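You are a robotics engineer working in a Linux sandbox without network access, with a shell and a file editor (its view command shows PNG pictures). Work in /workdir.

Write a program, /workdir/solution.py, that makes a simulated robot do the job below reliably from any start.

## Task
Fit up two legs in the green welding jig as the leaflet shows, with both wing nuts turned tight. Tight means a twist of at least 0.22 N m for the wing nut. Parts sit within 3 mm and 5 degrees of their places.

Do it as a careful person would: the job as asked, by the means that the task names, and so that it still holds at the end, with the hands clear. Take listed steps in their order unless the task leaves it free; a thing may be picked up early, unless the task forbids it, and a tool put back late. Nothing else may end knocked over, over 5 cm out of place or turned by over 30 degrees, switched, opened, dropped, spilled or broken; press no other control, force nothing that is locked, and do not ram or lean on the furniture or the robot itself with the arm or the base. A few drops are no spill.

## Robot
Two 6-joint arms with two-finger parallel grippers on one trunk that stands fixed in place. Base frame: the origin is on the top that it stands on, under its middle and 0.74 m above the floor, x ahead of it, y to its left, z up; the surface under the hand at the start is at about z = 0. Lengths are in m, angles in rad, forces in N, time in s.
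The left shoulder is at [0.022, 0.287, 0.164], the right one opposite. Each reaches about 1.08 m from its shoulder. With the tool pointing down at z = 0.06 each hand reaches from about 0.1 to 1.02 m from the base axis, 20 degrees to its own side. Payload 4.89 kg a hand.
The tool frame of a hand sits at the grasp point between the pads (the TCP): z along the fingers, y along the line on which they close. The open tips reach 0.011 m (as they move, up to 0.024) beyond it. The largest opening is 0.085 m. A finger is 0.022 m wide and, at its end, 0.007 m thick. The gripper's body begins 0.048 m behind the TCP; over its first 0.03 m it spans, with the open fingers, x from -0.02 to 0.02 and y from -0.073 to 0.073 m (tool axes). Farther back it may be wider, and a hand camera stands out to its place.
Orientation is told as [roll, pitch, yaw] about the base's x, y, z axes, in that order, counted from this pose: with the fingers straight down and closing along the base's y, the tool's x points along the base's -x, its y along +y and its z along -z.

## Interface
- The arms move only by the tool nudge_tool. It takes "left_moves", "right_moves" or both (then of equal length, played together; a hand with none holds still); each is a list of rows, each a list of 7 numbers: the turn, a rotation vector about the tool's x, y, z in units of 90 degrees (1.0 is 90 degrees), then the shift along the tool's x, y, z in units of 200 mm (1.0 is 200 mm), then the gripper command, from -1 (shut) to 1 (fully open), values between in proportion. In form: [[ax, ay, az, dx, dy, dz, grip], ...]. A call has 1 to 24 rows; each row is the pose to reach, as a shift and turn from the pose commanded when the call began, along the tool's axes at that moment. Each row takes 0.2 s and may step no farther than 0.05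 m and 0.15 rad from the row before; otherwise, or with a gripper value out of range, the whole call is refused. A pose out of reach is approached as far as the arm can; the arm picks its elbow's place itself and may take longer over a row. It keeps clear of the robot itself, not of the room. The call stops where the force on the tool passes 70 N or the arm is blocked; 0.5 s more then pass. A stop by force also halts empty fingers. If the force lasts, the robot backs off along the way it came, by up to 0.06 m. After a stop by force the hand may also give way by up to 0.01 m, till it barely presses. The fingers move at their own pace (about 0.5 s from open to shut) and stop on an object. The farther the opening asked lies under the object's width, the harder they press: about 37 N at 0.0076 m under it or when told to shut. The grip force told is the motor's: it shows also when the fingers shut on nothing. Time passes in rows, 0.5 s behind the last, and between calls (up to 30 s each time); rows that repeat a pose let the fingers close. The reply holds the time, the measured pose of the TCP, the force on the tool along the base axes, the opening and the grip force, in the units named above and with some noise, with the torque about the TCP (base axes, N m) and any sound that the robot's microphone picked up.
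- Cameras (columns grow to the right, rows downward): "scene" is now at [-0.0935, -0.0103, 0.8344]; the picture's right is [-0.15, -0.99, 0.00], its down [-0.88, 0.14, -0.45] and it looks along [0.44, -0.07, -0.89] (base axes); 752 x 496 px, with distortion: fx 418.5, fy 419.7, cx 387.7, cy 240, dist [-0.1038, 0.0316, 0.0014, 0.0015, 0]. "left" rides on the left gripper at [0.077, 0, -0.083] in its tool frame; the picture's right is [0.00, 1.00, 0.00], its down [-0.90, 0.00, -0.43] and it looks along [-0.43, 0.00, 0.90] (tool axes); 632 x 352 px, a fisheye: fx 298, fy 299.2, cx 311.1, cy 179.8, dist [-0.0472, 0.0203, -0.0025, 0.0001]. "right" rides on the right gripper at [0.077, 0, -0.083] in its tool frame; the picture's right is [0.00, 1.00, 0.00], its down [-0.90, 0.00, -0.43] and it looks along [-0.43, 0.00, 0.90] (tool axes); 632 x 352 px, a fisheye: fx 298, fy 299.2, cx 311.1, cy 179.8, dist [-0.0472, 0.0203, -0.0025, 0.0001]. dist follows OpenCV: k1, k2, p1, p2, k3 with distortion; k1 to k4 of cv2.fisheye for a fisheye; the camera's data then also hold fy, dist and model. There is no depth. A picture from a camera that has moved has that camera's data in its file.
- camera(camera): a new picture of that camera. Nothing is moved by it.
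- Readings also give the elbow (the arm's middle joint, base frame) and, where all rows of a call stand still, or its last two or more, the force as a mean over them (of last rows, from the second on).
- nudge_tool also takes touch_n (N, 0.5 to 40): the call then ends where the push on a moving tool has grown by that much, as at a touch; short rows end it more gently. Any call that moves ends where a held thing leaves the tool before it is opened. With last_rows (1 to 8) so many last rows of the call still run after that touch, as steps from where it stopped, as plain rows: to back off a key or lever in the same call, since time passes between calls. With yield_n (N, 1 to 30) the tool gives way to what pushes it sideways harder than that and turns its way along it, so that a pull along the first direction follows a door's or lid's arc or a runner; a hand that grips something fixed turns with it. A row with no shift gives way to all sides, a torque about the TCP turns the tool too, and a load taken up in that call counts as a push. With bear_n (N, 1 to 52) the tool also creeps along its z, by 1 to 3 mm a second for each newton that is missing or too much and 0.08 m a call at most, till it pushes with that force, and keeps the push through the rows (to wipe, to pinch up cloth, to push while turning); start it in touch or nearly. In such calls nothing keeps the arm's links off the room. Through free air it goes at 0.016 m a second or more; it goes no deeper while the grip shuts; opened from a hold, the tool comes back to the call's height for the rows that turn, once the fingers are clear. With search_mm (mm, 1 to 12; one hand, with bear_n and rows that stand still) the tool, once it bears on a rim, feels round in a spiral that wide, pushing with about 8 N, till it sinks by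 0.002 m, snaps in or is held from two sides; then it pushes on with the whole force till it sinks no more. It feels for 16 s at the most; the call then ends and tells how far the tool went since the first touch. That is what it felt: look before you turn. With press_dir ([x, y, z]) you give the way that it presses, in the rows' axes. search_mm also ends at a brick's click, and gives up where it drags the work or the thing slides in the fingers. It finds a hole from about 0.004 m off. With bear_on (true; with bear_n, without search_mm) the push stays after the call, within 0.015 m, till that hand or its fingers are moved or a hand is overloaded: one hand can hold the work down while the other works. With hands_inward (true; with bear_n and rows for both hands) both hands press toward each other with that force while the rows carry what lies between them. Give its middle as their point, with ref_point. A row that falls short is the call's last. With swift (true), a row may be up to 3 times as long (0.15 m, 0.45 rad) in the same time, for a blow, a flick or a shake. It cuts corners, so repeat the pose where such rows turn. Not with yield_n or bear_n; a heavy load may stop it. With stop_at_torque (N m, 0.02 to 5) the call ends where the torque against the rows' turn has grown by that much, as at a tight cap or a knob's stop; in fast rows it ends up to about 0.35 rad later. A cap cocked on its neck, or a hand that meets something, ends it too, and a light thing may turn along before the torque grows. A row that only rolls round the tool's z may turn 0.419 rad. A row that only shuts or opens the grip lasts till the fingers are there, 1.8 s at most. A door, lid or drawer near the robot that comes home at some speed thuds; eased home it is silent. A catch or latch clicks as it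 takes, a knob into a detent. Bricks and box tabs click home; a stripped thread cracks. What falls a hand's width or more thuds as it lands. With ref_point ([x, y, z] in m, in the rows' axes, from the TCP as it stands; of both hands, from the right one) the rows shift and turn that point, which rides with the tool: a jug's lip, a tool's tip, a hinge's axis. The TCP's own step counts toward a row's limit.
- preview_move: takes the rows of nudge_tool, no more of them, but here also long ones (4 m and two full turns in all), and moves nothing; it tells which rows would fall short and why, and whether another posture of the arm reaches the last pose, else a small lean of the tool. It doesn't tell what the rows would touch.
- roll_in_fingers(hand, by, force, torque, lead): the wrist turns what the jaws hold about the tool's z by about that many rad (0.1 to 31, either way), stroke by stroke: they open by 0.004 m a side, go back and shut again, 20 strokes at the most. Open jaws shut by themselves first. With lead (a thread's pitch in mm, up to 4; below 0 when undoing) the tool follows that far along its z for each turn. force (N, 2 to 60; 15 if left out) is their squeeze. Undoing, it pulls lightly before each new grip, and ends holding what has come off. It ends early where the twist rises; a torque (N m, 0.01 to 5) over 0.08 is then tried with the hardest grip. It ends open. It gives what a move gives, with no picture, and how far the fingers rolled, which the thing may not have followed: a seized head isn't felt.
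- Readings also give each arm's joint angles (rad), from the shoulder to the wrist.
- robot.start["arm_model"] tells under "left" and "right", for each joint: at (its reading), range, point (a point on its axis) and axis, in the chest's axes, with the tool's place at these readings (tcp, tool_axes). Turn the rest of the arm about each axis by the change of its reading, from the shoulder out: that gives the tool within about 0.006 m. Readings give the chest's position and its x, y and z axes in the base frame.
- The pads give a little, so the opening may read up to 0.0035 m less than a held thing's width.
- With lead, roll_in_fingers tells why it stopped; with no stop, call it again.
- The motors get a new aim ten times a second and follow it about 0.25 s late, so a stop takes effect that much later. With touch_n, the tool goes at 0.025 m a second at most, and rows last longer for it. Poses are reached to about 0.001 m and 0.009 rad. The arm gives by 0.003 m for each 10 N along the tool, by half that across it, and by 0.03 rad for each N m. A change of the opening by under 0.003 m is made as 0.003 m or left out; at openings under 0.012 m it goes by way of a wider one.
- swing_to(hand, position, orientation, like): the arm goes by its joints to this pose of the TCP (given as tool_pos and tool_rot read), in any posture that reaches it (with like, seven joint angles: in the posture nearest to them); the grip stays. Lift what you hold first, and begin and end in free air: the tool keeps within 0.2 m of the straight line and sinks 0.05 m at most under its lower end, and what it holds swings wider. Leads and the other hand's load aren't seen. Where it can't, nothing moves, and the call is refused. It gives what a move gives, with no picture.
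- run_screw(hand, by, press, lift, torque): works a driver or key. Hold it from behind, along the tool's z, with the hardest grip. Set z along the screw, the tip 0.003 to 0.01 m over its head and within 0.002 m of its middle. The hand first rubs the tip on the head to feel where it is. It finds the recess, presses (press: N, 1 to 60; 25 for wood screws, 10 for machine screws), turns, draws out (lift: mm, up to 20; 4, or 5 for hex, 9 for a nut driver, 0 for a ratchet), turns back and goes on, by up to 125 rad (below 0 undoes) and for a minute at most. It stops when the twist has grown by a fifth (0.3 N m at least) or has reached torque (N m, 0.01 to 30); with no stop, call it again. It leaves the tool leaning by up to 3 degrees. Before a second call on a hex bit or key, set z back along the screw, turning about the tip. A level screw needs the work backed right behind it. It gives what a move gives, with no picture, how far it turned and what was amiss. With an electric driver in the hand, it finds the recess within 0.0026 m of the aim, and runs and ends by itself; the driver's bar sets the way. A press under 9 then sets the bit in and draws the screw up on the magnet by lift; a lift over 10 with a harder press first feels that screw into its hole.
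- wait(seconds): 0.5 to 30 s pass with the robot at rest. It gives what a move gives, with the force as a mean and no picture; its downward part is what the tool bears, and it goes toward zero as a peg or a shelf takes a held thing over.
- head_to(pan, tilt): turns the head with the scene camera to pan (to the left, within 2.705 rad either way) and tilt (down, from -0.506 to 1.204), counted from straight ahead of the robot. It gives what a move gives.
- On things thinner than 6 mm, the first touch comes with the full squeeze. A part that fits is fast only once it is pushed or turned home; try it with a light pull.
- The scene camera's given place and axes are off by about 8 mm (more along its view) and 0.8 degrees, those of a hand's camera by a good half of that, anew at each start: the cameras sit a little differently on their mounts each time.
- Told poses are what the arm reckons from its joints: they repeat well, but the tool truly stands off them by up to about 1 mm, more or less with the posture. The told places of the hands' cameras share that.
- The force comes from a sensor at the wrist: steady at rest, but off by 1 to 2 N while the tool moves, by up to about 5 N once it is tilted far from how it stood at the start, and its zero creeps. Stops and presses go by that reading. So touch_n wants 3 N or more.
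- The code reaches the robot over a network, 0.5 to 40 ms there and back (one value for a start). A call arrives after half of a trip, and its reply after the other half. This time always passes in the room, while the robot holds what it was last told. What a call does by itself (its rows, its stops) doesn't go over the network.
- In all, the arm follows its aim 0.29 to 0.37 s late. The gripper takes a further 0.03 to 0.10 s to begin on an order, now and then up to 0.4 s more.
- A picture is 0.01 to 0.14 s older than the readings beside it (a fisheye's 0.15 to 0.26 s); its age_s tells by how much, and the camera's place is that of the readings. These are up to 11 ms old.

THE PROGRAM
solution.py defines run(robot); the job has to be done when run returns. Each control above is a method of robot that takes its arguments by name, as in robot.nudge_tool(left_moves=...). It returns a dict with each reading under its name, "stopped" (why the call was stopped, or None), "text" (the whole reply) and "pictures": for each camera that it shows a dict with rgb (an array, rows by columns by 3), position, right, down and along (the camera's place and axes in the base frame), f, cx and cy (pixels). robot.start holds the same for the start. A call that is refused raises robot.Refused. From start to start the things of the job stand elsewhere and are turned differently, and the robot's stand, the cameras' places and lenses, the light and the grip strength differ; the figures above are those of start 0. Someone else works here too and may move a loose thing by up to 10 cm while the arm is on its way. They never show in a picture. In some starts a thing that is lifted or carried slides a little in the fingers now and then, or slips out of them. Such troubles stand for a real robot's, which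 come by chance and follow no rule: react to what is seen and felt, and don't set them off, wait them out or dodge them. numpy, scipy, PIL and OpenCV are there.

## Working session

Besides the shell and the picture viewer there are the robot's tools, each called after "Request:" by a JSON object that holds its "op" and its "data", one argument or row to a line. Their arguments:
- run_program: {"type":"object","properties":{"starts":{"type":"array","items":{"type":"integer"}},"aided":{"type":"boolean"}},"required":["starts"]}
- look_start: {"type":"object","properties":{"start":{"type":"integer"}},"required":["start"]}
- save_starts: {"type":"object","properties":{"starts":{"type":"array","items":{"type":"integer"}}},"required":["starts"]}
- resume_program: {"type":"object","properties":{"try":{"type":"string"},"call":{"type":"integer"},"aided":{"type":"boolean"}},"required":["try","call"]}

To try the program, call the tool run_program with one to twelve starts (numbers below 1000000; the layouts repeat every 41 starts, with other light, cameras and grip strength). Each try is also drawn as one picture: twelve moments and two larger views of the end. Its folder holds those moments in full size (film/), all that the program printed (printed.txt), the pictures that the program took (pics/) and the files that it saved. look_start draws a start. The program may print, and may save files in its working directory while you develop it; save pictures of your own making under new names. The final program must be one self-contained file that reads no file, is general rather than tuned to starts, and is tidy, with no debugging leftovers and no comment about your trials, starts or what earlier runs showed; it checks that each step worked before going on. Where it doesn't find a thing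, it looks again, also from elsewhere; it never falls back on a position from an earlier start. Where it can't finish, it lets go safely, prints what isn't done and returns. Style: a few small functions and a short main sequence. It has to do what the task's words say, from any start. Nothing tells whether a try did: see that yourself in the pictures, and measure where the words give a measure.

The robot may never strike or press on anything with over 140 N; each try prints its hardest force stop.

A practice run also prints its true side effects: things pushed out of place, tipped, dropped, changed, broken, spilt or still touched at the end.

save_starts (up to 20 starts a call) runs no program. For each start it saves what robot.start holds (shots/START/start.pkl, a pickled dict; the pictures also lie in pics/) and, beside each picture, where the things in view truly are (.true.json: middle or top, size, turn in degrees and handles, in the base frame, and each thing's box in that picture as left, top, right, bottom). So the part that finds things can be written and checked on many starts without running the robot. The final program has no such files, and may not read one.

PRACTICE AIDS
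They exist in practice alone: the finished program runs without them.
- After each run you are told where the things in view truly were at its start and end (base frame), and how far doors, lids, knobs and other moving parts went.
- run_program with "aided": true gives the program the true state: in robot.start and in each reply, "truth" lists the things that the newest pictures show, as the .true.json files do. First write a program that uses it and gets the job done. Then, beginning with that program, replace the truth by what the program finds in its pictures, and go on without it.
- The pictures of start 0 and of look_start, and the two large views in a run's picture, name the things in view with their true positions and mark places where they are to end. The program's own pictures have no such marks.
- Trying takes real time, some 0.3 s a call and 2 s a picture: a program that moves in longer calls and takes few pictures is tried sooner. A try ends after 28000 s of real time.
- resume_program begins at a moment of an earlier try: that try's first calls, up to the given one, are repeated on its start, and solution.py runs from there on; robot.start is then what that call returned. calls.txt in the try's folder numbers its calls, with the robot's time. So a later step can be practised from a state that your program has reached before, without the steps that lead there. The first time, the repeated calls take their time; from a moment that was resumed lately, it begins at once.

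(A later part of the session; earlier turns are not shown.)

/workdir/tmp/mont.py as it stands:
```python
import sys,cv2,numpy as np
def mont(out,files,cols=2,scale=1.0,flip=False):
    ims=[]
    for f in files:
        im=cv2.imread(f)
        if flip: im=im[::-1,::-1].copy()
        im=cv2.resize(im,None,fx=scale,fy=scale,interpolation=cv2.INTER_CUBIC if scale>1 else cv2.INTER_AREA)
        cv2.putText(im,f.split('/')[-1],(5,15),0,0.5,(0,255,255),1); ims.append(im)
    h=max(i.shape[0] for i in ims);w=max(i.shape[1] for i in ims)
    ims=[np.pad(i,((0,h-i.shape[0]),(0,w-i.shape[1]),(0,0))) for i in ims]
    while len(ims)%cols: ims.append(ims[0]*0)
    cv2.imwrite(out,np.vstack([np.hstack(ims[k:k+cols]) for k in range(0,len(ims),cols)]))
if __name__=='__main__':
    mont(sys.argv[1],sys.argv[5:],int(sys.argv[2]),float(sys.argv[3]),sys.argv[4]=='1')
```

View /workdir/tmp/a.png

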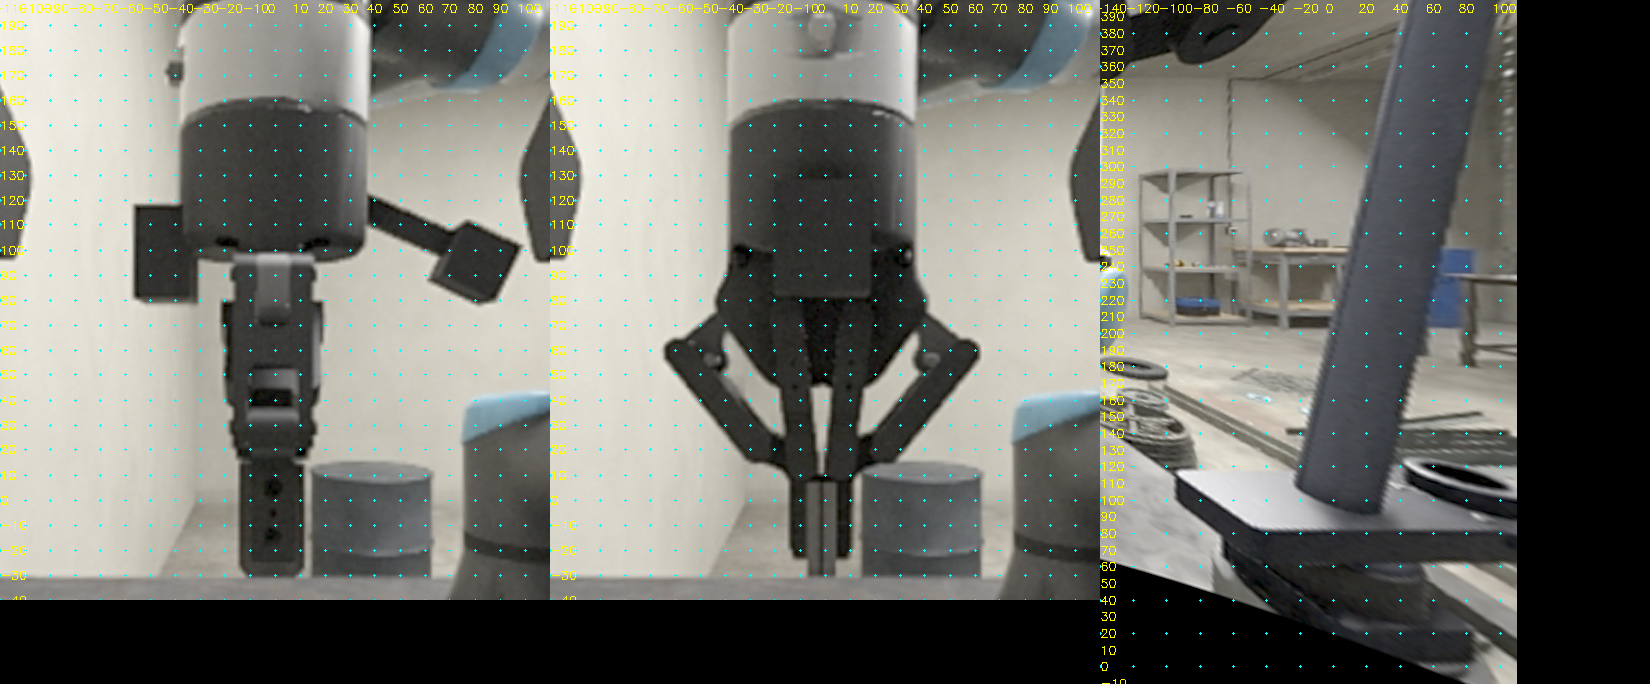

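```bash
cd /workdir
mkdir -p src; cat > src/a_geo.py <<'E'
"""Fit up two legs in the welding jig: plates, short bars, bridges, wing nuts, long bars."""
import itertools
from dataclasses import dataclass

import cv2
import numpy as np
from numpy import pi
from numpy.linalg import inv, norm
from scipy.ndimage import map_coordinates
from scipy.optimize import least_squares
from scipy.spatial.transform import Rotation

MM = 0.001


class Trouble(Exception):
    """A step did not work out."""


# ---------------------------------------------------------------- poses (4 x 4 matrices)

def pose(x=0.0, y=0.0, z=0.0, rx=0.0, ry=0.0, rz=0.0):
    """A shift, and a turn given as a rotation vector."""
    T = np.eye(4)
    T[:3, :3], T[:3, 3] = Rotation.from_rotvec([rx, ry, rz]).as_matrix(), (x, y, z)
    return T


def vector(T):
    """The six numbers that pose() would make T from."""
    return np.r_[T[:3, 3], Rotation.from_matrix(T[:3, :3]).as_rotvec()]


def apply(T, points):
    return np.asarray(points) @ T[:3, :3].T + T[:3, 3]


def heading(T):
    """Which way the frame's y axis points, as a turn about the vertical."""
    return np.arctan2(-T[0, 1], T[1, 1])


def apart(A, B):
    return norm(A[:2, 3] - B[:2, 3])


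def raised(T, height):
    return pose(z=height) @ T


DOWN = pose(ry=pi)
E
cat > src/c_arm.py <<'E'


# ---------------------------------------------------------------- the arms

JOINT_LOW = np.array([-2.9, -1.6, 0.1, -1.1, 0.35, -2.98])
JOINT_HIGH = np.array([2.9, 1.9, 2.83, 4.7, 2.8, 2.98])
MAX_GAP = 0.0853


def finger_reach(gap):
    """How far the finger tips stand beyond the TCP at this opening."""
    return np.sqrt(0.0575 ** 2 - (gap / 2 - 0.00565) ** 2) - 0.033


def rod(a, b, radius, count):
    """Balls (x, y, z, radius) in a row from a to b."""
    return np.c_[np.linspace(a, b, count), np.full(count, radius)]


def hand_balls(gap):
    """The gripper with its camera, in the tool frame."""
    tip, balls = finger_reach(gap), []
    for side in (1, -1):
        for out, back, wide, radius in ((3.5, 3.5, 7.5, 3.5), (6.5, 13, 5, 6.5), (6.5, 26, 5, 6.5),
                                        (8, 46, 11, 8), (22, 50, 8, 9)):
            y, z = side * (gap / 2 + out * MM), tip - back * MM
            balls.append(rod((-wide * MM, y, z), (wide * MM, y, z), radius * MM, 3))
        balls.append(rod((0, side * (gap / 2 + 0.026), tip - 0.062), (0, side * 0.053, -0.07), 0.018, 2))
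    balls += [rod((0, -0.02, -0.07), (0, 0.02, -0.07), 0.025, 2), rod((0, 0, -0.115), (0, 0, -0.2), 0.042, 3),
              rod((-0.042, 0, -0.098), (0.08, 0, -0.096), 0.025, 4)]
    return np.vstack(balls)


def posture(side, T):
    """Joint angles and link balls of an arm (side 1 is left, -1 right) with its tool at T."""
    base, up = np.array([0.06, 0.42, 0.164]), np.array([0, 0, 1.0])
    mirror = np.array([1, side, 1])
    x, z = T[:3, 0] * mirror, T[:3, 2] * mirror
    wrist = T[:3, 3] * mirror - 0.242 * z
    dx, dy, _ = wrist - base
    swing = np.arctan2(dy, dx) + np.arcsin(min(1, 0.134 / np.hypot(dx, dy)))
    ahead, across = np.array([np.cos(swing), np.sin(swing), 0]), np.array([-np.sin(swing), np.cos(swing), 0])
    neck = np.cross(z, across) / (norm(np.cross(z, across)) + 1e-9)
    knuckle = wrist - 0.1 * neck + 0.134 * across
    out, high = (knuckle - base) @ ahead, (knuckle - base) @ up
    bend = np.arccos(np.clip((out ** 2 + high ** 2 - 0.425 ** 2 - 0.392 ** 2) / (2 * 0.425 * 0.392), -1, 1))
    lean = np.arctan2(out, high) - np.arctan2(0.392 * np.sin(bend), 0.425 + 0.392 * np.cos(bend))
    joints = np.array([-swing, lean, bend, lean + bend - np.arctan2(-neck[2], neck @ ahead),
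                       np.arccos(-z @ across), np.arctan2(x @ np.cross(z, neck), -x @ neck)])
    elbow = base + 0.425 * (np.sin(lean) * ahead + np.cos(lean) * up)
    balls = np.vstack([rod(base - 0.14 * up, base, 0.068, 3), rod(base - 0.08 * across, base - 0.15 * across, 0.062, 2),
                       rod(base - 0.138 * across, elbow - 0.138 * across, 0.058, 8), rod(elbow, knuckle, 0.052, 8),
                       rod(knuckle - 0.134 * across, wrist, 0.05, 2)])
    balls[:, 1] *= side
    return joints, balls


class Arm:
    """One arm: its readings, and straight moves of its tool."""

    def __init__(self, robot, name):
        self.robot, self.name, self.side = robot, name, 1 if name == "left" else -1
        self.opening, self.lens_error = MAX_GAP, None
        self.read(robot.start)
        self.aim = self.tool

    def read(self, reply):
        self.tool = pose(*reply[self.name + "_tool_pos"])
        self.tool[:3, :3] = Rotation.from_euler("xyz", reply[self.name + "_tool_rot"]).as_matrix() @ DOWN[:3, :3]
        self.gap, self.force = reply[self.name + "_finger_gap"], np.array(reply[self.name + "_force"])
        self.torque, self.stopped = np.array(reply[self.name + "_wrist_torque"]), reply["stopped"]

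    def rows(self, poses):
        steps = [vector(inv(self.aim) @ T) for T in poses]
        grip = float(np.clip(2 * self.opening / MAX_GAP - 1, -1, 1))
        return {self.name + "_moves": [[*(s[3:] / (pi / 2)), *(s[:3] / 0.2), grip] for s in steps]}

    def follow(self, poses, **options):
        """Go through closely spaced poses; True if the last was reached."""
        while poses:
            count = 24
            while count > 1 and any(norm(vector(inv(self.aim) @ T)[3:]) > 2.6 for T in poses[:count]):
                count -= 1
            part, poses = poses[:count], poses[count:]
            self.read(self.robot.nudge_tool(**self.rows(part), **options))
            miss = vector(inv(part[-1]) @ self.tool)
            if self.stopped or norm(miss[:3]) > 4 * MM or norm(miss[3:]) > 0.04:
                self.aim = self.tool
                return False
            self.aim = part[-1] @ pose(*miss * (0.3 if norm(miss[:3]) < 1.2 * MM else 0.8))
        return True

    def move(self, goal, step=0.03, spin=0.12, **options):
        return self.follow(between(self.aim, goal, step, spin), **options)

    def grip(self, opening):
        self.opening = opening
        self.read(self.robot.nudge_tool(**self.rows([self.aim] * 2)))

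    def rest(self, seconds=0.5):
        self.read(self.robot.wait(seconds=seconds))


def between(A, B, step=0.03, spin=0.12):
    """Poses along the straight line from A to B, without A."""
    way = vector(inv(A) @ B)
    count = int(max(norm(way[:3]) / step, norm(way[3:]) / spin)) + 1
    return [A @ pose(*way * k / count) for k in range(1, count + 1)]
E
cat > build.sh <<'E'
#!/bin/bash
cd /workdir; cat src/*.py $@ > solution.py; python3 -m py_compile solution.py && wc -l solution.py
E
chmod +x build.sh; mkdir -p dev; cat > dev/base.py <<'E'


import pickle, functools
np.set_printoptions(precision=4,suppress=True,linewidth=170)
LOG=open('dev.txt','w')
def dbg(*a): print(*a,file=LOG,flush=True)
class Spy:
    def __init__(s,r): s.r=r; s.start=r.start; s.Refused=r.Refused; s.truth=r.start.get('truth'); s.n=0; s.last=r.start
    def __getattr__(s,name):
        def call(**kw):
            rep=getattr(s.r,name)(**kw); s.n+=1
            if rep.get('truth'): s.truth=rep['truth']
            if 't' in rep:
                s.last=rep
                side='left' if 'left_moves' in kw or kw.get('hand')=='left' else 'right' if 'right_moves' in kw or kw.get('hand')=='right' else getattr(s,'side','left')
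                s.side=side
                extra=[l for l in rep['text'].split('\n') if not l.startswith(('t:','left_','right_','chest','head pan','left joints','right joints'))]
                dbg(f"#{s.n} t{rep['t']} {name[:5]} {side[0]}",len(kw.get(side+'_moves',[])),{k:v for k,v in kw.items() if 'moves' not in k} or '',rep[side+'_tool_pos'],rep[side+'_tool_rot'],'F',rep[side+'_force'],'T',rep[side+'_wrist_torque'],'gap',rep[side+'_finger_gap'],rep[side+'_grasp_force'],*extra)
            elif name=='preview_move': dbg(f'#{s.n} preview',rep['text'][:160])
            else: dbg(f'#{s.n}',name,kw)
            return rep
        return call
    def things(s,name): return [t for t in s.truth if t['name']==name]
E
cat > dev/e1.py <<'E'
def run(robot):
    robot=Spy(robot)
    L,R=Arm(robot,'left'),Arm(robot,'right')
    def shot(a,what='wing nut'):
        robot.camera(camera=a.name); dbg('   truth',[(t['centre'],t['yaw'],t['tilt'],t['foot_top_z']) for t in robot.things(what)])
    dbg(posture(1,L.tool)[0],posture(-1,R.tool)[0])
    L.move(pose(.45,.45,.33)@DOWN)
    # nut frame: z along the axis toward the wings, y along the span
    a=np.radians(44+90+180)
    nut=pose(.482,-.387,.0085,rz=a)@pose(ry=pi/2)@pose(z=-.012)
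    dbg(nut)
    reach=finger_reach(.04)
    G=pose(z=.015)@pose(ry=-pi/4)@pose(rz=pi)@DOWN@pose(z=.006-reach+.0)
    G=pose(z=.015)@pose(ry=-pi/4)@DOWN@pose(z=-(reach-.0035))@pose(x=0.0)
    T=nut@G; dbg(T,posture(-1,T)[0])
    low=apply(T,[[.011,0,reach],[-.011,0,reach]]); dbg(low)
    k=np.argmin(low[:,2]); T=pose(*(apply(nut,[0,0,.015])-low[k])*[1,1,0])@T; T=raised(T,0.0015-low[k,2]); G=inv(nut)@T
    dbg(T,apply(inv(T),apply(nut,[0,0,.015])),posture(-1,T)[0])
    if abs(posture(-1,T)[0][5])>2.9: T=T@pose(rz=pi); G=inv(nut)@T
    R.opening=.058
    R.move(pose(.55,-.48,.25)@DOWN); R.move(raised(T,.15)); R.move(raised(T,.04)); shot(R)
    R.move(T,step=.005,touch_n=5); shot(R)
    R.grip(0); shot(R)
    R.move(raised(T,.15)); shot(R)
    up=pose(.52,-.5,0,rz=a)
    T2=up@G; dbg(T2,posture(-1,T2)[0])
    R.move(raised(T2,.15)); shot(R); R.move(raised(T2,.012)); shot(R)
    R.move(raised(T2,-.003),step=.002,touch_n=3); shot(R)
    R.grip(.056); shot(R); R.move(raised(T2,.05)); shot(R)
    T3=up@pose(z=.008)@DOWN@pose(z=-reach)
    R.move(raised(T3,.07)); shot(R); R.move(raised(T3,.035)); shot(R)
E
./build.sh dev/base.py dev/e1.py; python3 - <<'E'
import sys; sys.path.insert(0,'/workdir')
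import os; os.chdir('/workdir/tmp')
from solution import *
a=np.radians(44+90+180)
nut=pose(.482,-.387,.0085,rz=a)@pose(ry=pi/2)@pose(z=-.012); print(nut)
G=pose(z=.015)@pose(ry=-pi/4)@DOWN@pose(z=-.02); print(nut@G, posture(-1,nut@G)[0], posture(-1,pose(.52,-.5,0,rz=a)@G)[0])
E
```

```text
213 solution.py
[[ 0.      0.7193  0.6947  0.4737]
 [-0.      0.6947 -0.7193 -0.3784]
 [-1.      0.      0.      0.0085]
 [ 0.      0.      0.      1.    ]]
[[-0.4912  0.7193 -0.4912  0.4939]
 [ 0.5087  0.6947  0.5087 -0.3993]
 [ 0.7071  0.     -0.7071  0.0226]
 [ 0.      0.      0.      1.    ]] [-0.4239  0.4822  1.8796  1.6131  1.3061  0.2745] [-0.2514  0.5457  2.568   3.8192  1.9503  0.4103]
```

Request:
{"op": "run_program", "data": {
  "starts": [0],
  "aided": true
}}

```text
start 0: the program ran to its end; ended at 26 s after 25 calls; force stops 1, the hardest at 70 N; side effects: none; picture: runs/007_start0/film.png
truly, at the start (base frame, m): fixing plate middle [0.36, 0.259, 0.02], turned -79.0 degrees; short bar middle [0.2, 0.333, 0.008], turned -90.0 degrees; short bar middle [0.177, 0.247, 0.008], turned -101.0 degrees; long bar middle [0.406, -0.319, 0.065], turned -93.0 degrees; clamp bridge middle [0.327, -0.48, 0.01], turned -82.0 degrees; fixing plate middle [0.376, 0.17, 0.02], turned -79.0 degrees; short bar middle [0.165, 0.107, 0.008], turned -90.0 degrees; short bar middle [0.192, 0.17, 0.008], turned -99.0 degrees; long bar middle [0.403, -0.379, 0.065], turned -93.0 degrees; clamp bridge middle [0.249, -0.355, 0.01], turned -88.0 degrees; wing nut middle [0.389, -0.219, 0.008], turned 11.0 degrees; wing nut middle [0.482, -0.387, 0.009], turned 44.0 degrees; leaflet middle [0.59, 0.072, 0.133], turned -103.0 degrees; plate stand middle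 [0.368, 0.215, 0.012], turned -79.0 degrees; post block middle [0.404, -0.349, 0.014], turned -93.0 degrees
truly, at the end (base frame, m): fixing plate middle [0.36, 0.259, 0.02], turned -79.0 degrees; short bar middle [0.2, 0.333, 0.008], turned -90.0 degrees; short bar middle [0.177, 0.247, 0.008], turned -101.0 degrees; long bar middle [0.406, -0.319, 0.065], turned -93.0 degrees; clamp bridge middle [0.327, -0.48, 0.01], turned -82.0 degrees; fixing plate middle [0.376, 0.17, 0.02], turned -79.0 degrees; short bar middle [0.165, 0.107, 0.008], turned -90.0 degrees; short bar middle [0.192, 0.17, 0.008], turned -99.0 degrees; long bar middle [0.403, -0.379, 0.065], turned -94.0 degrees; clamp bridge middle [0.249, -0.355, 0.01], turned -88.0 degrees; wing nut middle [0.389, -0.219, 0.008], turned 11.0 degrees; wing nut middle [0.543, -0.517, 0.008], turned 46.0 degrees; post block middle [0.404, -0.349, 0.014], turned -93.0 degrees; plate stand middle [0.368, 0.215, 0.012], turned -79.0 degrees
```

```bash
cd /workdir; D=$(ls -d runs/*start0 | tail -1); cut -c1-230 $D/dev.txt; python3 tmp/mont.py tmp/a.png 3 1.0 1 $(ls $D/pics/*.png | grep -v 000_)
```

```text
[0.2817 0.2108 1.4049 1.6157 1.5708 0.2817] [-0.1865  0.2479  1.4135  1.6617  1.5728 -0.1865]
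#1 t3.1 nudge l 12  [0.4496, 0.4504, 0.3303] [-0.002, -0.002, 0.0] F [-0.5, -0.3, -0.1] T [0.05, -0.07, -0.01] gap 0.0853 0.1
[[ 0.      0.7193  0.6947  0.4737]
 [-0.      0.6947 -0.7193 -0.3784]
 [-1.      0.      0.      0.0085]
 [ 0.      0.      0.      1.    ]]
[[-0.4912  0.7193 -0.4912  0.4935]
 [ 0.5087  0.6947  0.5087 -0.3989]
 [ 0.7071  0.     -0.7071  0.0221]
 [ 0.      0.      0.      1.    ]] [-0.4235  0.4824  1.8814  1.6152  1.3058  0.2748]
[[ 0.477  -0.3818  0.0138]
 [ 0.4878 -0.393  -0.0018]]
[[-0.4912  0.7193 -0.4912  0.4898]
 [ 0.5087  0.6947  0.5087 -0.3951]
 [ 0.7071  0.     -0.7071  0.0253]
 [ 0.      0.      0.      1.    ]] [-0.0061  0.      0.0177] [-0.4199  0.4689  1.8927  1.6138  1.3034  0.2775]
#2 t5.0 nudge r 6  [0.5498, -0.4797, 0.2502] [0.0, -0.002, 0.0] F [-0.2, 0.4, -0.2] T [-0.05, -0.01, -0.01] gap 0.058 0.1
#3 t7.7 nudge r 10  [0.4902, -0.3948, 0.1751] [-0.003, 0.785, -0.808] F [1.6, 0.6, 0.7] T [-0.11, 0.14, 0.15] gap 0.058 0.1
#4 t9.2 nudge r 4  [0.4898, -0.395, 0.0652] [-0.002, 0.789, -0.806] F [1.3, 1.6, 1.3] T [-0.26, 0.07, 0.2] gap 0.058 0.1
#5 camera {'camera': 'right'}
   truth [([0.389, -0.219, 0.008], 11.0, 90, [-0.004, 0.021]), ([0.482, -0.387, 0.009], 44.0, 90, [0.0, 0.017])]
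#6 t11.4 nudge r 8 {'touch_n': 5} [0.4901, -0.3952, 0.0251] [-0.002, 0.787, -0.806] F [1.6, 1.2, 0.7] T [-0.17, 0.13, 0.19] gap 0.058 0.1
#7 camera {'camera': 'right'}
   truth [([0.389, -0.219, 0.008], 11.0, 90, [-0.004, 0.021]), ([0.482, -0.387, 0.009], 44.0, 90, [0.0, 0.017])]
#8 t12.7 nudge r 2  [0.4902, -0.3953, 0.0252] [-0.002, 0.787, -0.806] F [1.6, 1.5, 1.3] T [-0.23, 0.08, 0.19] gap 0.0395 36.0
#9 camera {'camera': 'right'}
   truth [([0.389, -0.219, 0.008], 11.0, 90, [-0.004, 0.021]), ([0.482, -0.387, 0.009], 44.0, 90, [0.0, 0.017])]
#10 t14.6 nudge r 6  [0.4897, -0.3949, 0.1753] [-0.002, 0.786, -0.807] F [1.2, 1.6, 0.2] T [-0.21, 0.12, 0.18] gap 0.0395 37.0
#11 camera {'camera': 'right'}
   truth [([0.389, -0.219, 0.008], 11.0, 90, [-0.004, 0.021]), ([0.482, -0.387, 0.159], 44.0, 90, [0.15, 0.168])]
[[-0.4912  0.7193  0.4912  0.5083]
 [ 0.5087  0.6947 -0.5087 -0.4879]
 [-0.7071  0.     -0.7071  0.0233]
 [ 0.      0.      0.      1.    ]] [-0.2468  0.5707  2.5705  3.8453  1.9533  0.414 ]
#12 t18.1 nudge r 14  [0.5082, -0.488, 0.1737] [0.003, -0.789, -0.806] F [-0.2, 0.6, 1.1] T [0.02, 0.05, -0.01] gap 0.0395 37.3
#13 camera {'camera': 'right'}
   truth [([0.389, -0.219, 0.008], 11.0, 90, [-0.004, 0.021]), ([0.52, -0.5, 0.162], 45.0, 0, [0.15, 0.174])]
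#14 t19.5 nudge r 5  [0.5088, -0.4884, 0.1174] [0.0, -0.777, -0.805] F [0.7, -0.5, -2.8] T [-0.05, -0.07, 0.02] gap 0.0395 36.7 stops so far: 1, the hardest at 70 N stopped in row 4 (right hand): the force on the tool passed its l
#15 camera {'camera': 'right'}
   truth [([0.389, -0.219, 0.008], 11.0, 90, [-0.004, 0.021]), ([0.52, -0.5, 0.106], 45.0, 1, [0.094, 0.118])]
#16 t20.2 nudge r 24 {'touch_n': 3} [0.5094, -0.4885, 0.1179] [0.003, -0.782, -0.808] F [0.1, -0.6, 1.5] T [0.2, 0.11, 0.07] gap 0.0395 36.8 stops so far: 1, the hardest at 70 N stopped in row 1 (right hand): the force on the tool
#17 camera {'camera': 'right'}
   truth [([0.389, -0.219, 0.008], 11.0, 90, [-0.004, 0.021]), ([0.521, -0.5, 0.106], 45.0, 1, [0.094, 0.118])]
#18 t21.5 nudge r 2  [0.5095, -0.4885, 0.118] [0.003, -0.78, -0.806] F [-0.4, 0.8, 0.5] T [-0.04, -0.04, -0.01] gap 0.0565 0.1 heard: thud stops so far: 1, the hardest at 70 N
#19 camera {'camera': 'right'}
   truth [([0.389, -0.219, 0.008], 11.0, 90, [-0.004, 0.021]), ([0.543, -0.517, 0.008], 46.0, 90, [-0.004, 0.02])]
#20 t22.6 nudge r 2  [0.5082, -0.4875, 0.0734] [0.007, -0.787, -0.808] F [-0.3, 0.1, 1.6] T [0.1, 0.03, 0.04] gap 0.056 0.0 stops so far: 1, the hardest at 70 N
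#21 camera {'camera': 'right'}
   truth [([0.389, -0.219, 0.008], 11.0, 90, [-0.004, 0.021]), ([0.543, -0.517, 0.008], 46.0, 90, [-0.004, 0.021])]
#22 t24.6 nudge r 7  [0.5206, -0.4994, 0.1008] [0.002, 0.0, -0.801] F [0.1, 0.5, -0.1] T [-0.07, 0.02, -0.02] gap 0.0565 0.1 stops so far: 1, the hardest at 70 N
#23 camera {'camera': 'right'}
   truth [([0.389, -0.219, 0.008], 11.0, 90, [-0.004, 0.021]), ([0.543, -0.517, 0.008], 46.0, 90, [-0.004, 0.021])]
#24 t25.8 nudge r 2  [0.5201, -0.5001, 0.0659] [0.002, 0.0, -0.801] F [-0.1, 0.4, 0.2] T [-0.06, -0.01, 0.0] gap 0.056 0.1 stops so far: 1, the hardest at 70 N
#25 camera {'camera': 'right'}
   truth [([0.389, -0.219, 0.008], 11.0, 90, [-0.004, 0.021]), ([0.543, -0.517, 0.008], 46.0, 90, [-0.004, 0.021])]
```

View /workdir/tmp/a.png

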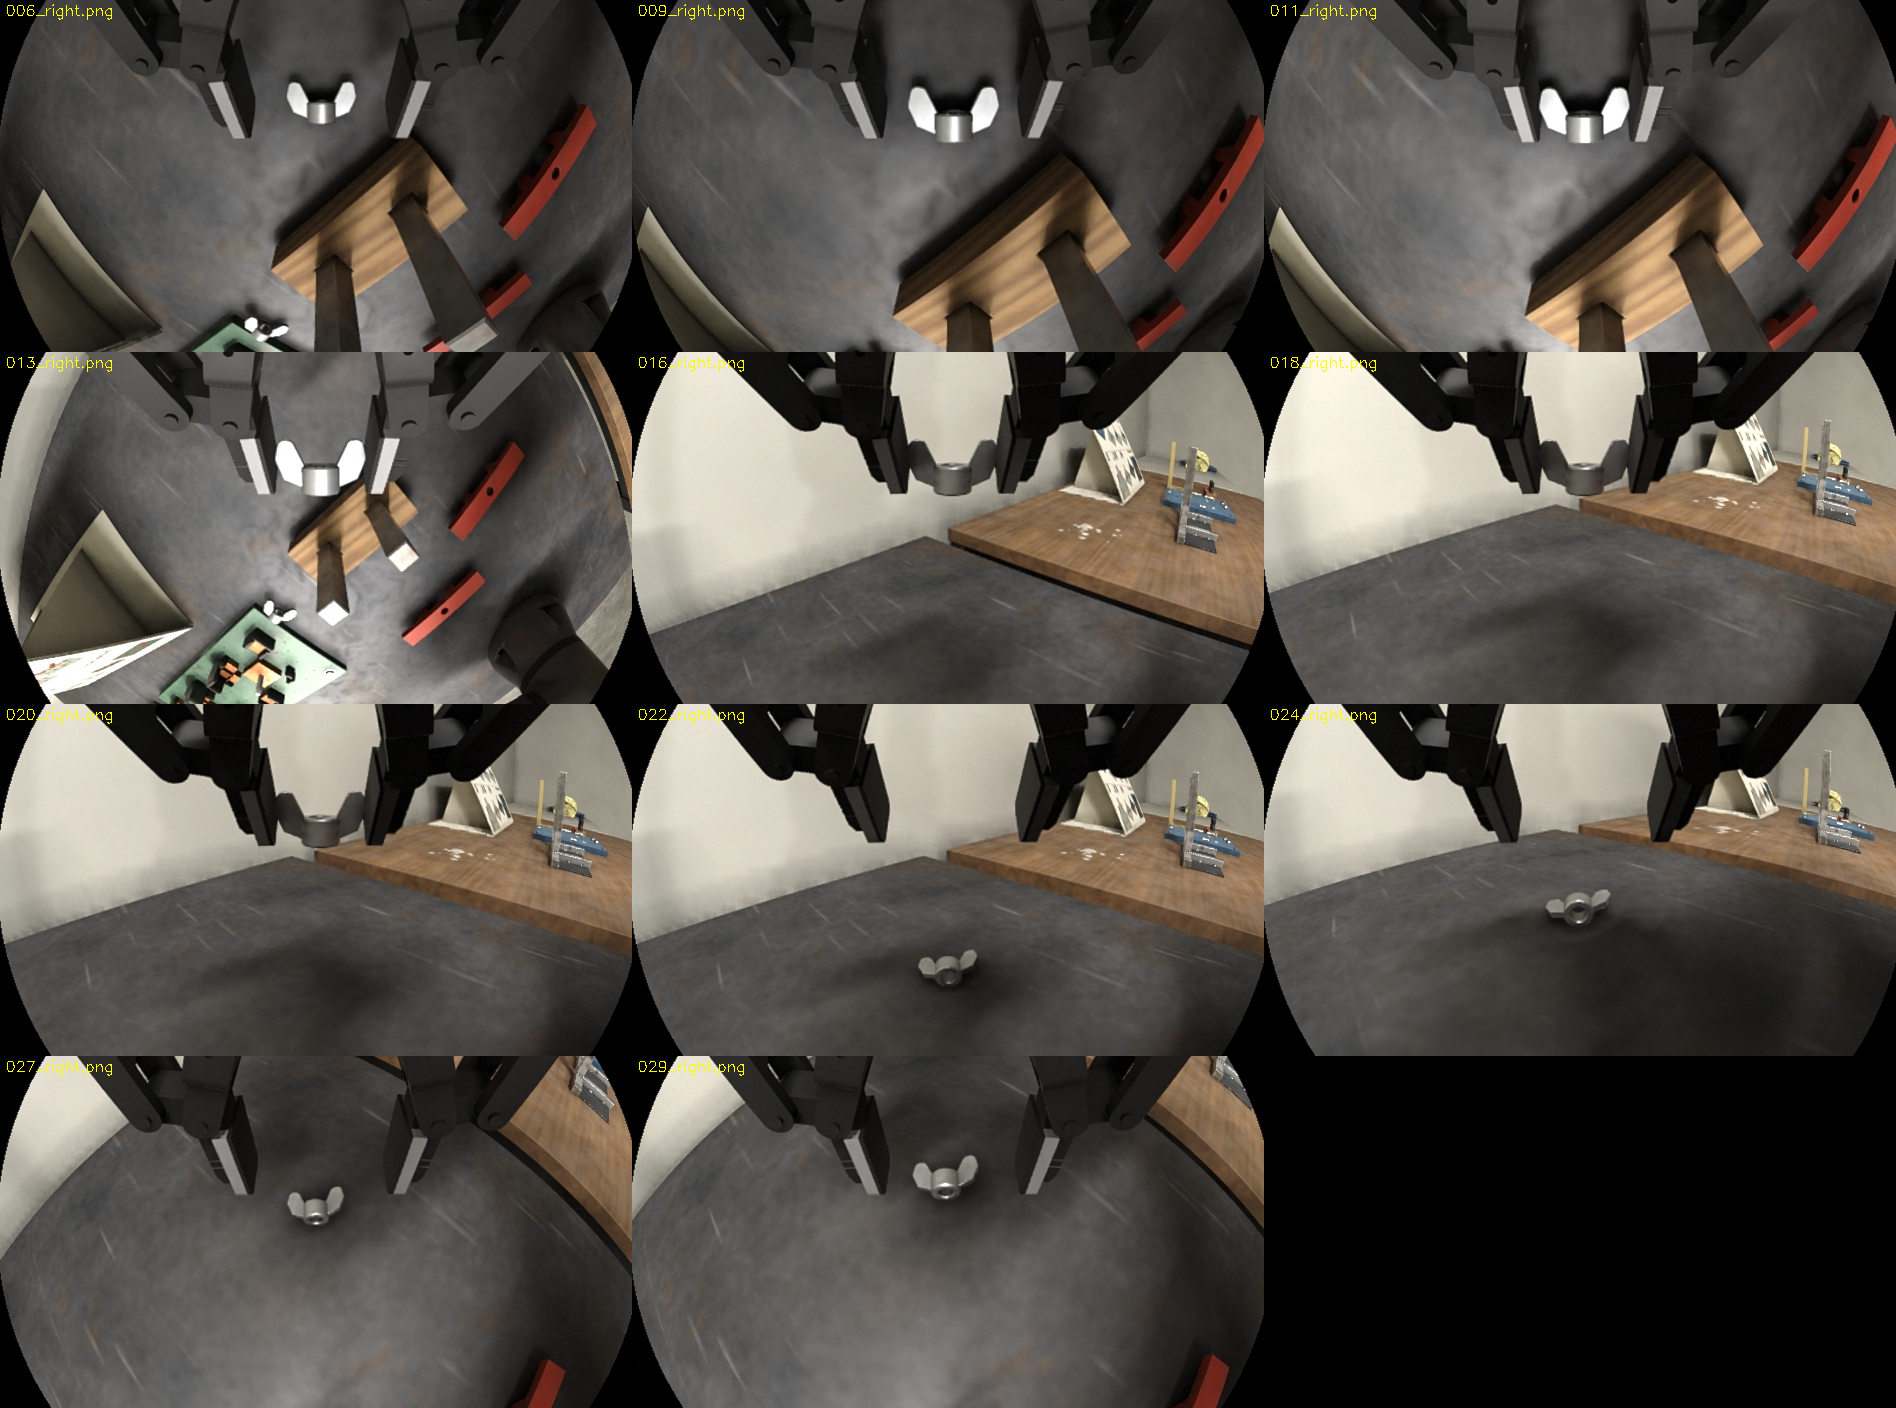

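```bash
cd /workdir; python3 - <<'E'
s=open('dev/e1.py').read()
s=s.replace("up=pose(.52,-.5,0,rz=a)","up=pose(.6,-.56,0,rz=a)").replace("; shot(R)","")
s+='''    shot(R)
    R.move(T3,step=.005,touch_n=5); R.grip(0); shot(R)
    R.move(raised(T3,.2))
    stud=pose(.3379+.0055,-.05-.077,.057,rz=-.5)
    T4=stud@inv(up)@T3
    R.move(raised(T4,.15)); R.move(raised(T4,.012)); R.rest(); shot(R)
    R.move(raised(T4,-.004),step=.002,touch_n=3); R.rest(); shot(R)
    R.follow([R.aim]*3,bear_n=8,search_mm=3); shot(R)
    R.move(R.aim@pose(rz=-2.0),spin=.3,bear_n=6); shot(R)
    for k in range(2):
        R.move(R.aim@pose(rz=pi/2),spin=.3,bear_n=6)
    shot(R)
    for k in range(4):
        R.grip(.052); R.follow([R.aim@pose(rz=-pi*k/8) for k in range(1,9)]); shot(R); R.grip(0)
        R.follow([R.aim@pose(rz=pi*k/8,z=.000625*k/8) for k in range(1,9)]); R.rest()
    shot(R)
'''
open('dev/e1.py','w').write(s)
E
./build.sh dev/base.py dev/e1.py
```

```text
229 solution.py
```

Request:
{"op": "run_program", "data": {
  "starts": [0],
  "aided": true
}}

```text
start 0: the program ran to its end; ended at 96 s after 66 calls; force stops 0; side effects: fu nut1 is still touched; picture: runs/008_start0/film.png
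truly, at the start (base frame, m): fixing plate middle [0.36, 0.259, 0.02], turned -79.0 degrees; short bar middle [0.2, 0.333, 0.008], turned -90.0 degrees; short bar middle [0.177, 0.247, 0.008], turned -101.0 degrees; long bar middle [0.406, -0.319, 0.065], turned -93.0 degrees; clamp bridge middle [0.327, -0.48, 0.01], turned -82.0 degrees; fixing plate middle [0.376, 0.17, 0.02], turned -79.0 degrees; short bar middle [0.165, 0.107, 0.008], turned -90.0 degrees; short bar middle [0.192, 0.17, 0.008], turned -99.0 degrees; long bar middle [0.403, -0.379, 0.065], turned -93.0 degrees; clamp bridge middle [0.249, -0.355, 0.01], turned -88.0 degrees; wing nut middle [0.389, -0.219, 0.008], turned 11.0 degrees; wing nut middle [0.482, -0.387, 0.009], turned 44.0 degrees; leaflet middle [0.59, 0.072, 0.133], turned -103.0 degrees; plate stand middle [0.368, 0.215, 0.012], turned -79.0 degrees; post block middle [0.404, -0.349, 0.014], turned -93.0 degrees
truly, at the end (base frame, m): fixing plate middle [0.36, 0.259, 0.02], turned -79.0 degrees; short bar middle [0.2, 0.333, 0.008], turned -90.0 degrees; short bar middle [0.177, 0.247, 0.008], turned -101.0 degrees; long bar middle [0.418, -0.315, 0.065], turned -79.0 degrees; clamp bridge middle [0.327, -0.48, 0.01], turned -82.0 degrees; fixing plate middle [0.376, 0.17, 0.02], turned -79.0 degrees; short bar middle [0.165, 0.107, 0.008], turned -90.0 degrees; short bar middle [0.192, 0.17, 0.008], turned -99.0 degrees; long bar middle [0.428, -0.375, 0.065], turned -79.0 degrees; clamp bridge middle [0.249, -0.355, 0.01], turned -88.0 degrees; wing nut middle [0.389, -0.219, 0.008], turned 11.0 degrees; wing nut middle [0.343, -0.127, 0.064], turned -121.0 degrees; post block middle [0.423, -0.345, 0.014], turned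 -79.0 degrees; leaflet middle [0.59, 0.072, 0.133], turned -103.0 degrees; plate stand middle [0.368, 0.215, 0.012], turned -79.0 degrees
```

```bash
cd /workdir; D=$(ls -d runs/*start0 | tail -1); grep -v camera $D/dev.txt | tail -n +28 | sed 's/\[(\[0.389.*0.021\]), //' | cut -c1-330; python3 tmp/mont.py tmp/a.png 3 1.0 1 $(ls $D/pics/*.png | grep -v 000_ | head -6)
```

```text
#9 t19.9 nudge r 5  [0.5895, -0.5492, 0.06] [0.009, -0.787, -0.808] F [-0.1, 0.2, 0.9] T [0.07, 0.04, 0.02] gap 0.0395 36.7 the right forearm leant on something, up to 50 N hardest press of base, trunk or arm so far: 41 N stops so far: 1 stopped in row 5 (right hand): the arm was blocked (forearm on something outside); the comma
#10 t24.7 nudge r 20 {'touch_n': 3} [0.5885, -0.5479, 0.0239] [-0.007, -0.785, -0.798] F [-0.3, 0.2, 1.6] T [0.08, -0.02, 0.06] gap 0.0395 36.7 the right forearm leant on something, up to 11 N hardest press of base, trunk or arm so far: 41 N stops so far: 1 stopped in row 20 (right hand): the force on the tool changed by as much
#11 t25.9 nudge r 2  [0.5885, -0.548, 0.0239] [-0.007, -0.785, -0.798] F [-0.6, 0.4, 0.8] T [0.02, -0.03, 0.04] gap 0.0565 0.1 hardest press of base, trunk or arm so far: 41 N stops so far: 1
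#12 t27.0 nudge r 2  [0.5876, -0.5481, 0.073] [0.003, -0.784, -0.805] F [0.0, -0.1, 0.3] T [0.03, -0.01, 0.03] gap 0.0565 0.1 hardest press of base, trunk or arm so far: 41 N stops so far: 1
#13 t29.1 nudge r 7  [0.5998, -0.5597, 0.1005] [0.002, -0.003, -0.803] F [-0.2, 0.2, 0.0] T [-0.03, -0.02, -0.02] gap 0.0565 0.1 hardest press of base, trunk or arm so far: 41 N stops so far: 1
#14 t30.1 nudge r 2  [0.6001, -0.5599, 0.0656] [0.002, -0.001, -0.803] F [0.2, 0.2, 0.3] T [-0.04, 0.04, 0.0] gap 0.0565 0.1 hardest press of base, trunk or arm so far: 41 N stops so far: 1
   truth ([0.6, -0.56, 0.012], 45.0, 0, [0.0, 0.024])]
#16 t32.2 nudge r 7 {'touch_n': 5} [0.6002, -0.5598, 0.0306] [0.002, -0.001, -0.803] F [0.3, 0.4, 0.5] T [-0.07, 0.06, 0.01] gap 0.0565 0.0 hardest press of base, trunk or arm so far: 41 N stops so far: 1
#17 t34.2 nudge r 2  [0.6002, -0.5598, 0.0306] [0.002, -0.001, -0.803] F [0.2, 0.5, 0.6] T [-0.08, 0.05, 0.01] gap 0.0395 37.1 hardest press of base, trunk or arm so far: 41 N stops so far: 1
   truth ([0.6, -0.56, 0.012], 45.0, 0, [0.0, 0.024])]
#19 t36.3 nudge r 7  [0.5999, -0.5595, 0.231] [0.002, -0.001, -0.803] F [0.0, 0.0, 0.0] T [0.0, -0.02, -0.02] gap 0.0395 36.6 hardest press of base, trunk or arm so far: 41 N stops so far: 1
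#20 t40.3 nudge r 17  [0.3439, -0.1263, 0.2374] [0.0, -0.002, -0.506] F [0.5, 0.1, 0.2] T [-0.01, 0.06, 0.0] gap 0.0395 36.4 hardest press of base, trunk or arm so far: 41 N stops so far: 1
#21 t42.1 nudge r 5  [0.3438, -0.1266, 0.0998] [0.0, -0.001, -0.499] F [-0.1, 0.5, -0.3] T [-0.07, -0.01, 0.01] gap 0.0395 36.7 hardest press of base, trunk or arm so far: 41 N stops so far: 1
#22 t43.1 wait r 0 {'seconds': 0.5} [0.3434, -0.1266, 0.0999] [0.0, -0.002, -0.498] F [0.0, 0.1, -0.1] T [-0.03, 0.0, 0.0] gap 0.0395 36.9 hardest press of base, trunk or arm so far: 41 N stops so far: 1
   truth ([0.344, -0.127, 0.081], 62.0, 0, [0.069, 0.093])]
#24 t45.5 nudge r 9 {'touch_n': 3} [0.3435, -0.1273, 0.0872] [0.0, -0.002, -0.498] F [0.5, 0.2, 1.2] T [-0.05, 0.07, 0.01] gap 0.0395 36.3 hardest press of base, trunk or arm so far: 41 N stops so far: 1 stopped in row 9 (right hand): the force on the tool changed by as much as was asked; the commanded pose now lies on the row's
#25 t46.5 wait r 0 {'seconds': 0.5} [0.3435, -0.1272, 0.0872] [-0.002, -0.002, -0.498] F [0.1, 0.2, 0.8] T [-0.05, 0.04, 0.01] gap 0.0395 36.7 hardest press of base, trunk or arm so far: 41 N stops so far: 1
   truth ([0.344, -0.127, 0.068], 62.0, 4, [0.056, 0.081])]
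#27 t51.6 nudge r 3 {'bear_n': 8, 'search_mm': 3} [0.343, -0.1271, 0.0863] [-0.002, -0.007, -0.498] F [-0.5, -1.1, 1.1] T [-0.02, 0.0, 0.01] gap 0.0395 36.6 the right tool went since the first touch: [-0.0001, 0.0001, 0.0] hardest press of base, trunk or arm so far: 41 N stops so far: 1 stopped in row 3 (right hand): it sank and
   truth ([0.343, -0.127, 0.067], 62.0, 0, [0.055, 0.079])]
#29 t52.9 nudge r 7 {'bear_n': 6} [0.3431, -0.1269, 0.0842] [-0.007, -0.007, 0.134] F [-0.2, 1.5, 1.0] T [-0.17, -0.12, 0.01] gap 0.0168 36.6 hardest press of base, trunk or arm so far: 41 N stops so far: 1 stopped in row 4 (right hand): the held thing left the tool; the commanded pose is now the measured one
   truth ([0.343, -0.127, 0.067], 32.0, 0, [0.055, 0.079])]
#31 t54.8 nudge r 6 {'bear_n': 6} [0.3428, -0.1274, 0.0838] [0.004, -0.007, -1.459] F [-0.3, -0.2, 3.7] T [-0.02, 0.1, 0.03] gap 0.0168 36.7 hardest press of base, trunk or arm so far: 41 N stops so far: 1
#32 t56.5 nudge r 6 {'bear_n': 6} [0.3426, -0.1274, 0.0836] [-0.004, 0.005, -2.593] F [-3.2, 3.6, 2.6] T [-0.06, 0.11, 0.04] gap 0.0168 36.8 right hand out of reach, approached as far as the arm can: row 5 (row 5: joint 6 at its end (1 is at the shoulder); short by 0.0 m and 0.175 rad) hardest press of base, trunk or arm so far:
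   truth ([0.343, -0.127, 0.067], -122.0, 0, [0.055, 0.078])]
#34 t58.4 nudge r 2  [0.3426, -0.1274, 0.0836] [-0.004, 0.005, -2.595] F [0.4, 0.3, -0.1] T [-0.05, 0.05, 0.0] gap 0.0515 0.0 hardest press of base, trunk or arm so far: 41 N stops so far: 1
#35 t60.3 nudge r 6  [0.3427, -0.1274, 0.0821] [-0.002, -0.009, -0.242] F [-0.1, 0.3, 0.1] T [-0.06, -0.01, -0.01] gap 0.0515 0.1 hardest press of base, trunk or arm so far: 41 N stops so far: 1
#36 t61.4 nudge r 2  [0.3428, -0.127, 0.0832] [0.005, -0.003, 0.548] F [0.1, 0.7, -0.5] T [-0.09, 0.02, -0.01] gap 0.0515 0.1 hardest press of base, trunk or arm so far: 41 N stops so far: 1
   truth ([0.343, -0.127, 0.067], -122.0, 0, [0.055, 0.078])]
#38 t62.6 nudge r 2  [0.3428, -0.127, 0.0834] [0.003, -0.005, 0.548] F [0.0, 0.7, 0.6] T [-0.1, 0.0, -0.02] gap 0.0168 36.3 hardest press of base, trunk or arm so far: 41 N stops so far: 1
#39 t64.5 nudge r 6  [0.3425, -0.1272, 0.0829] [0.003, 0.002, -1.806] F [-0.5, 0.3, 0.4] T [-0.05, 0.0, 0.02] gap 0.0168 36.9 hardest press of base, trunk or arm so far: 41 N stops so far: 1
#40 t65.6 nudge r 2  [0.3424, -0.1272, 0.0828] [-0.002, 0.007, -2.595] F [0.3, 0.6, 0.1] T [-0.09, 0.07, 0.02] gap 0.0168 36.8 hardest press of base, trunk or arm so far: 41 N stops so far: 1
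#41 t66.6 wait r 0 {'seconds': 0.5} [0.3424, -0.1272, 0.0828] [-0.002, 0.007, -2.595] F [0.2, 0.7, 0.0] T [-0.08, 0.06, -0.02] gap 0.0168 36.8 hardest press of base, trunk or arm so far: 41 N stops so far: 1
#42 t67.9 nudge r 2  [0.3424, -0.1272, 0.0828] [-0.003, 0.007, -2.595] F [0.4, 0.5, -0.2] T [-0.08, 0.05, -0.02] gap 0.0515 0.1 hardest press of base, trunk or arm so far: 41 N stops so far: 1
#43 t69.9 nudge r 6  [0.3424, -0.1271, 0.0828] [0.01, -0.002, -0.238] F [-0.3, 0.3, -0.6] T [-0.06, -0.04, -0.02] gap 0.0515 0.0 hardest press of base, trunk or arm so far: 41 N stops so far: 1
#44 t71.0 nudge r 2  [0.3425, -0.127, 0.0827] [0.005, -0.002, 0.545] F [0.2, 0.7, 0.1] T [-0.11, 0.03, -0.02] gap 0.0515 0.1 hardest press of base, trunk or arm so far: 41 N stops so far: 1
   truth ([0.343, -0.127, 0.066], 58.0, 0, [0.054, 0.078])]
#46 t72.5 nudge r 2  [0.3426, -0.127, 0.0828] [0.004, -0.002, 0.546] F [0.4, 0.0, 0.9] T [-0.08, -0.02, -0.01] gap 0.0168 36.9 hardest press of base, trunk or arm so far: 41 N stops so far: 1
#47 t74.4 nudge r 6  [0.3428, -0.1271, 0.0825] [0.001, 0.005, -1.807] F [0.4, 0.9, 0.6] T [-0.12, 0.05, 0.02] gap 0.0168 37.0 hardest press of base, trunk or arm so far: 41 N stops so far: 1
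#48 t75.5 nudge r 2  [0.3428, -0.1271, 0.0823] [-0.002, 0.004, -2.598] F [-0.1, 0.7, 0.2] T [-0.12, 0.0, 0.02] gap 0.0168 36.5 hardest press of base, trunk or arm so far: 41 N stops so far: 1
#49 t76.5 wait r 0 {'seconds': 0.5} [0.3428, -0.1271, 0.0823] [-0.002, 0.004, -2.599] F [-0.1, 0.4, 0.3] T [-0.08, 0.0, 0.0] gap 0.0168 36.8 hardest press of base, trunk or arm so far: 41 N stops so far: 1
#50 t77.7 nudge r 2  [0.3428, -0.1271, 0.0823] [-0.002, 0.004, -2.599] F [0.1, 0.6, -0.1] T [-0.09, 0.02, -0.01] gap 0.0515 0.1 hardest press of base, trunk or arm so far: 41 N stops so far: 1
#51 t79.6 nudge r 6  [0.3428, -0.127, 0.0822] [0.004, 0.002, -0.24] F [0.5, 0.2, 0.5] T [-0.05, 0.07, -0.01] gap 0.0515 0.1 hardest press of base, trunk or arm so far: 41 N stops so far: 1
#52 t80.7 nudge r 2  [0.3427, -0.127, 0.0821] [0.004, -0.004, 0.546] F [-0.1, 0.1, 0.1] T [-0.01, -0.01, -0.01] gap 0.0515 0.1 hardest press of base, trunk or arm so far: 41 N stops so far: 1
   truth ([0.343, -0.127, 0.065], -122.0, 0, [0.054, 0.077])]
#54 t82.2 nudge r 2  [0.3428, -0.1271, 0.0822] [0.004, -0.004, 0.546] F [0.5, -0.2, 0.2] T [-0.06, -0.02, -0.02] gap 0.0168 36.6 hardest press of base, trunk or arm so far: 41 N stops so far: 1
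#55 t84.0 nudge r 6  [0.3428, -0.1272, 0.0818] [0.002, 0.002, -1.805] F [-0.5, 0.4, 0.0] T [-0.07, -0.07, 0.03] gap 0.0168 36.9 hardest press of base, trunk or arm so far: 41 N stops so far: 1
#56 t85.1 nudge r 2  [0.3427, -0.1273, 0.0816] [-0.003, 0.005, -2.594] F [-0.6, 0.4, 0.2] T [-0.07, -0.08, 0.02] gap 0.0168 36.8 hardest press of base, trunk or arm so far: 41 N stops so far: 1
#57 t86.1 wait r 0 {'seconds': 0.5} [0.3427, -0.1273, 0.0816] [-0.003, 0.005, -2.594] F [-0.3, 0.7, 0.3] T [-0.11, -0.03, 0.0] gap 0.0168 36.5 hardest press of base, trunk or arm so far: 41 N stops so far: 1
#58 t87.4 nudge r 2  [0.3428, -0.1273, 0.0816] [-0.003, 0.005, -2.594] F [-0.2, 0.6, 0.1] T [-0.09, -0.03, -0.01] gap 0.0515 0.0 hardest press of base, trunk or arm so far: 41 N stops so far: 1
#59 t89.3 nudge r 6  [0.3428, -0.1273, 0.0816] [0.011, 0.0, -0.237] F [0.4, 0.6, 0.3] T [-0.1, 0.06, -0.01] gap 0.0515 0.1 hardest press of base, trunk or arm so far: 41 N stops so far: 1
#60 t90.4 nudge r 2  [0.3427, -0.1272, 0.0815] [0.005, -0.003, 0.543] F [0.1, 0.2, 0.6] T [-0.05, 0.01, -0.01] gap 0.0515 0.1 hardest press of base, trunk or arm so far: 41 N stops so far: 1
   truth ([0.343, -0.127, 0.065], 59.0, 0, [0.053, 0.076])]
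#62 t91.7 nudge r 2  [0.3428, -0.1273, 0.0816] [0.005, -0.003, 0.545] F [0.6, 0.0, 0.8] T [-0.08, -0.01, -0.02] gap 0.0168 37.5 hardest press of base, trunk or arm so far: 41 N stops so far: 1
#63 t93.7 nudge r 6  [0.3428, -0.1268, 0.081] [0.004, 0.007, -1.81] F [0.2, 0.7, 0.1] T [-0.21, 0.04, 0.02] gap 0.0168 36.6 hardest press of base, trunk or arm so far: 41 N stops so far: 1
#64 t94.8 nudge r 2  [0.3428, -0.1268, 0.0809] [-0.003, 0.004, -2.599] F [0.0, 0.4, 0.8] T [-0.08, 0.03, 0.02] gap 0.0168 36.7 hardest press of base, trunk or arm so far: 41 N stops so far: 1
#65 t95.8 wait r 0 {'seconds': 0.5} [0.3428, -0.1268, 0.0809] [-0.001, 0.005, -2.599] F [0.2, 0.8, 0.4] T [-0.13, 0.05, 0.0] gap 0.0168 36.7 hardest press of base, trunk or arm so far: 41 N stops so far: 1
   truth ([0.343, -0.127, 0.064], -121.0, 0, [0.052, 0.076])]
```

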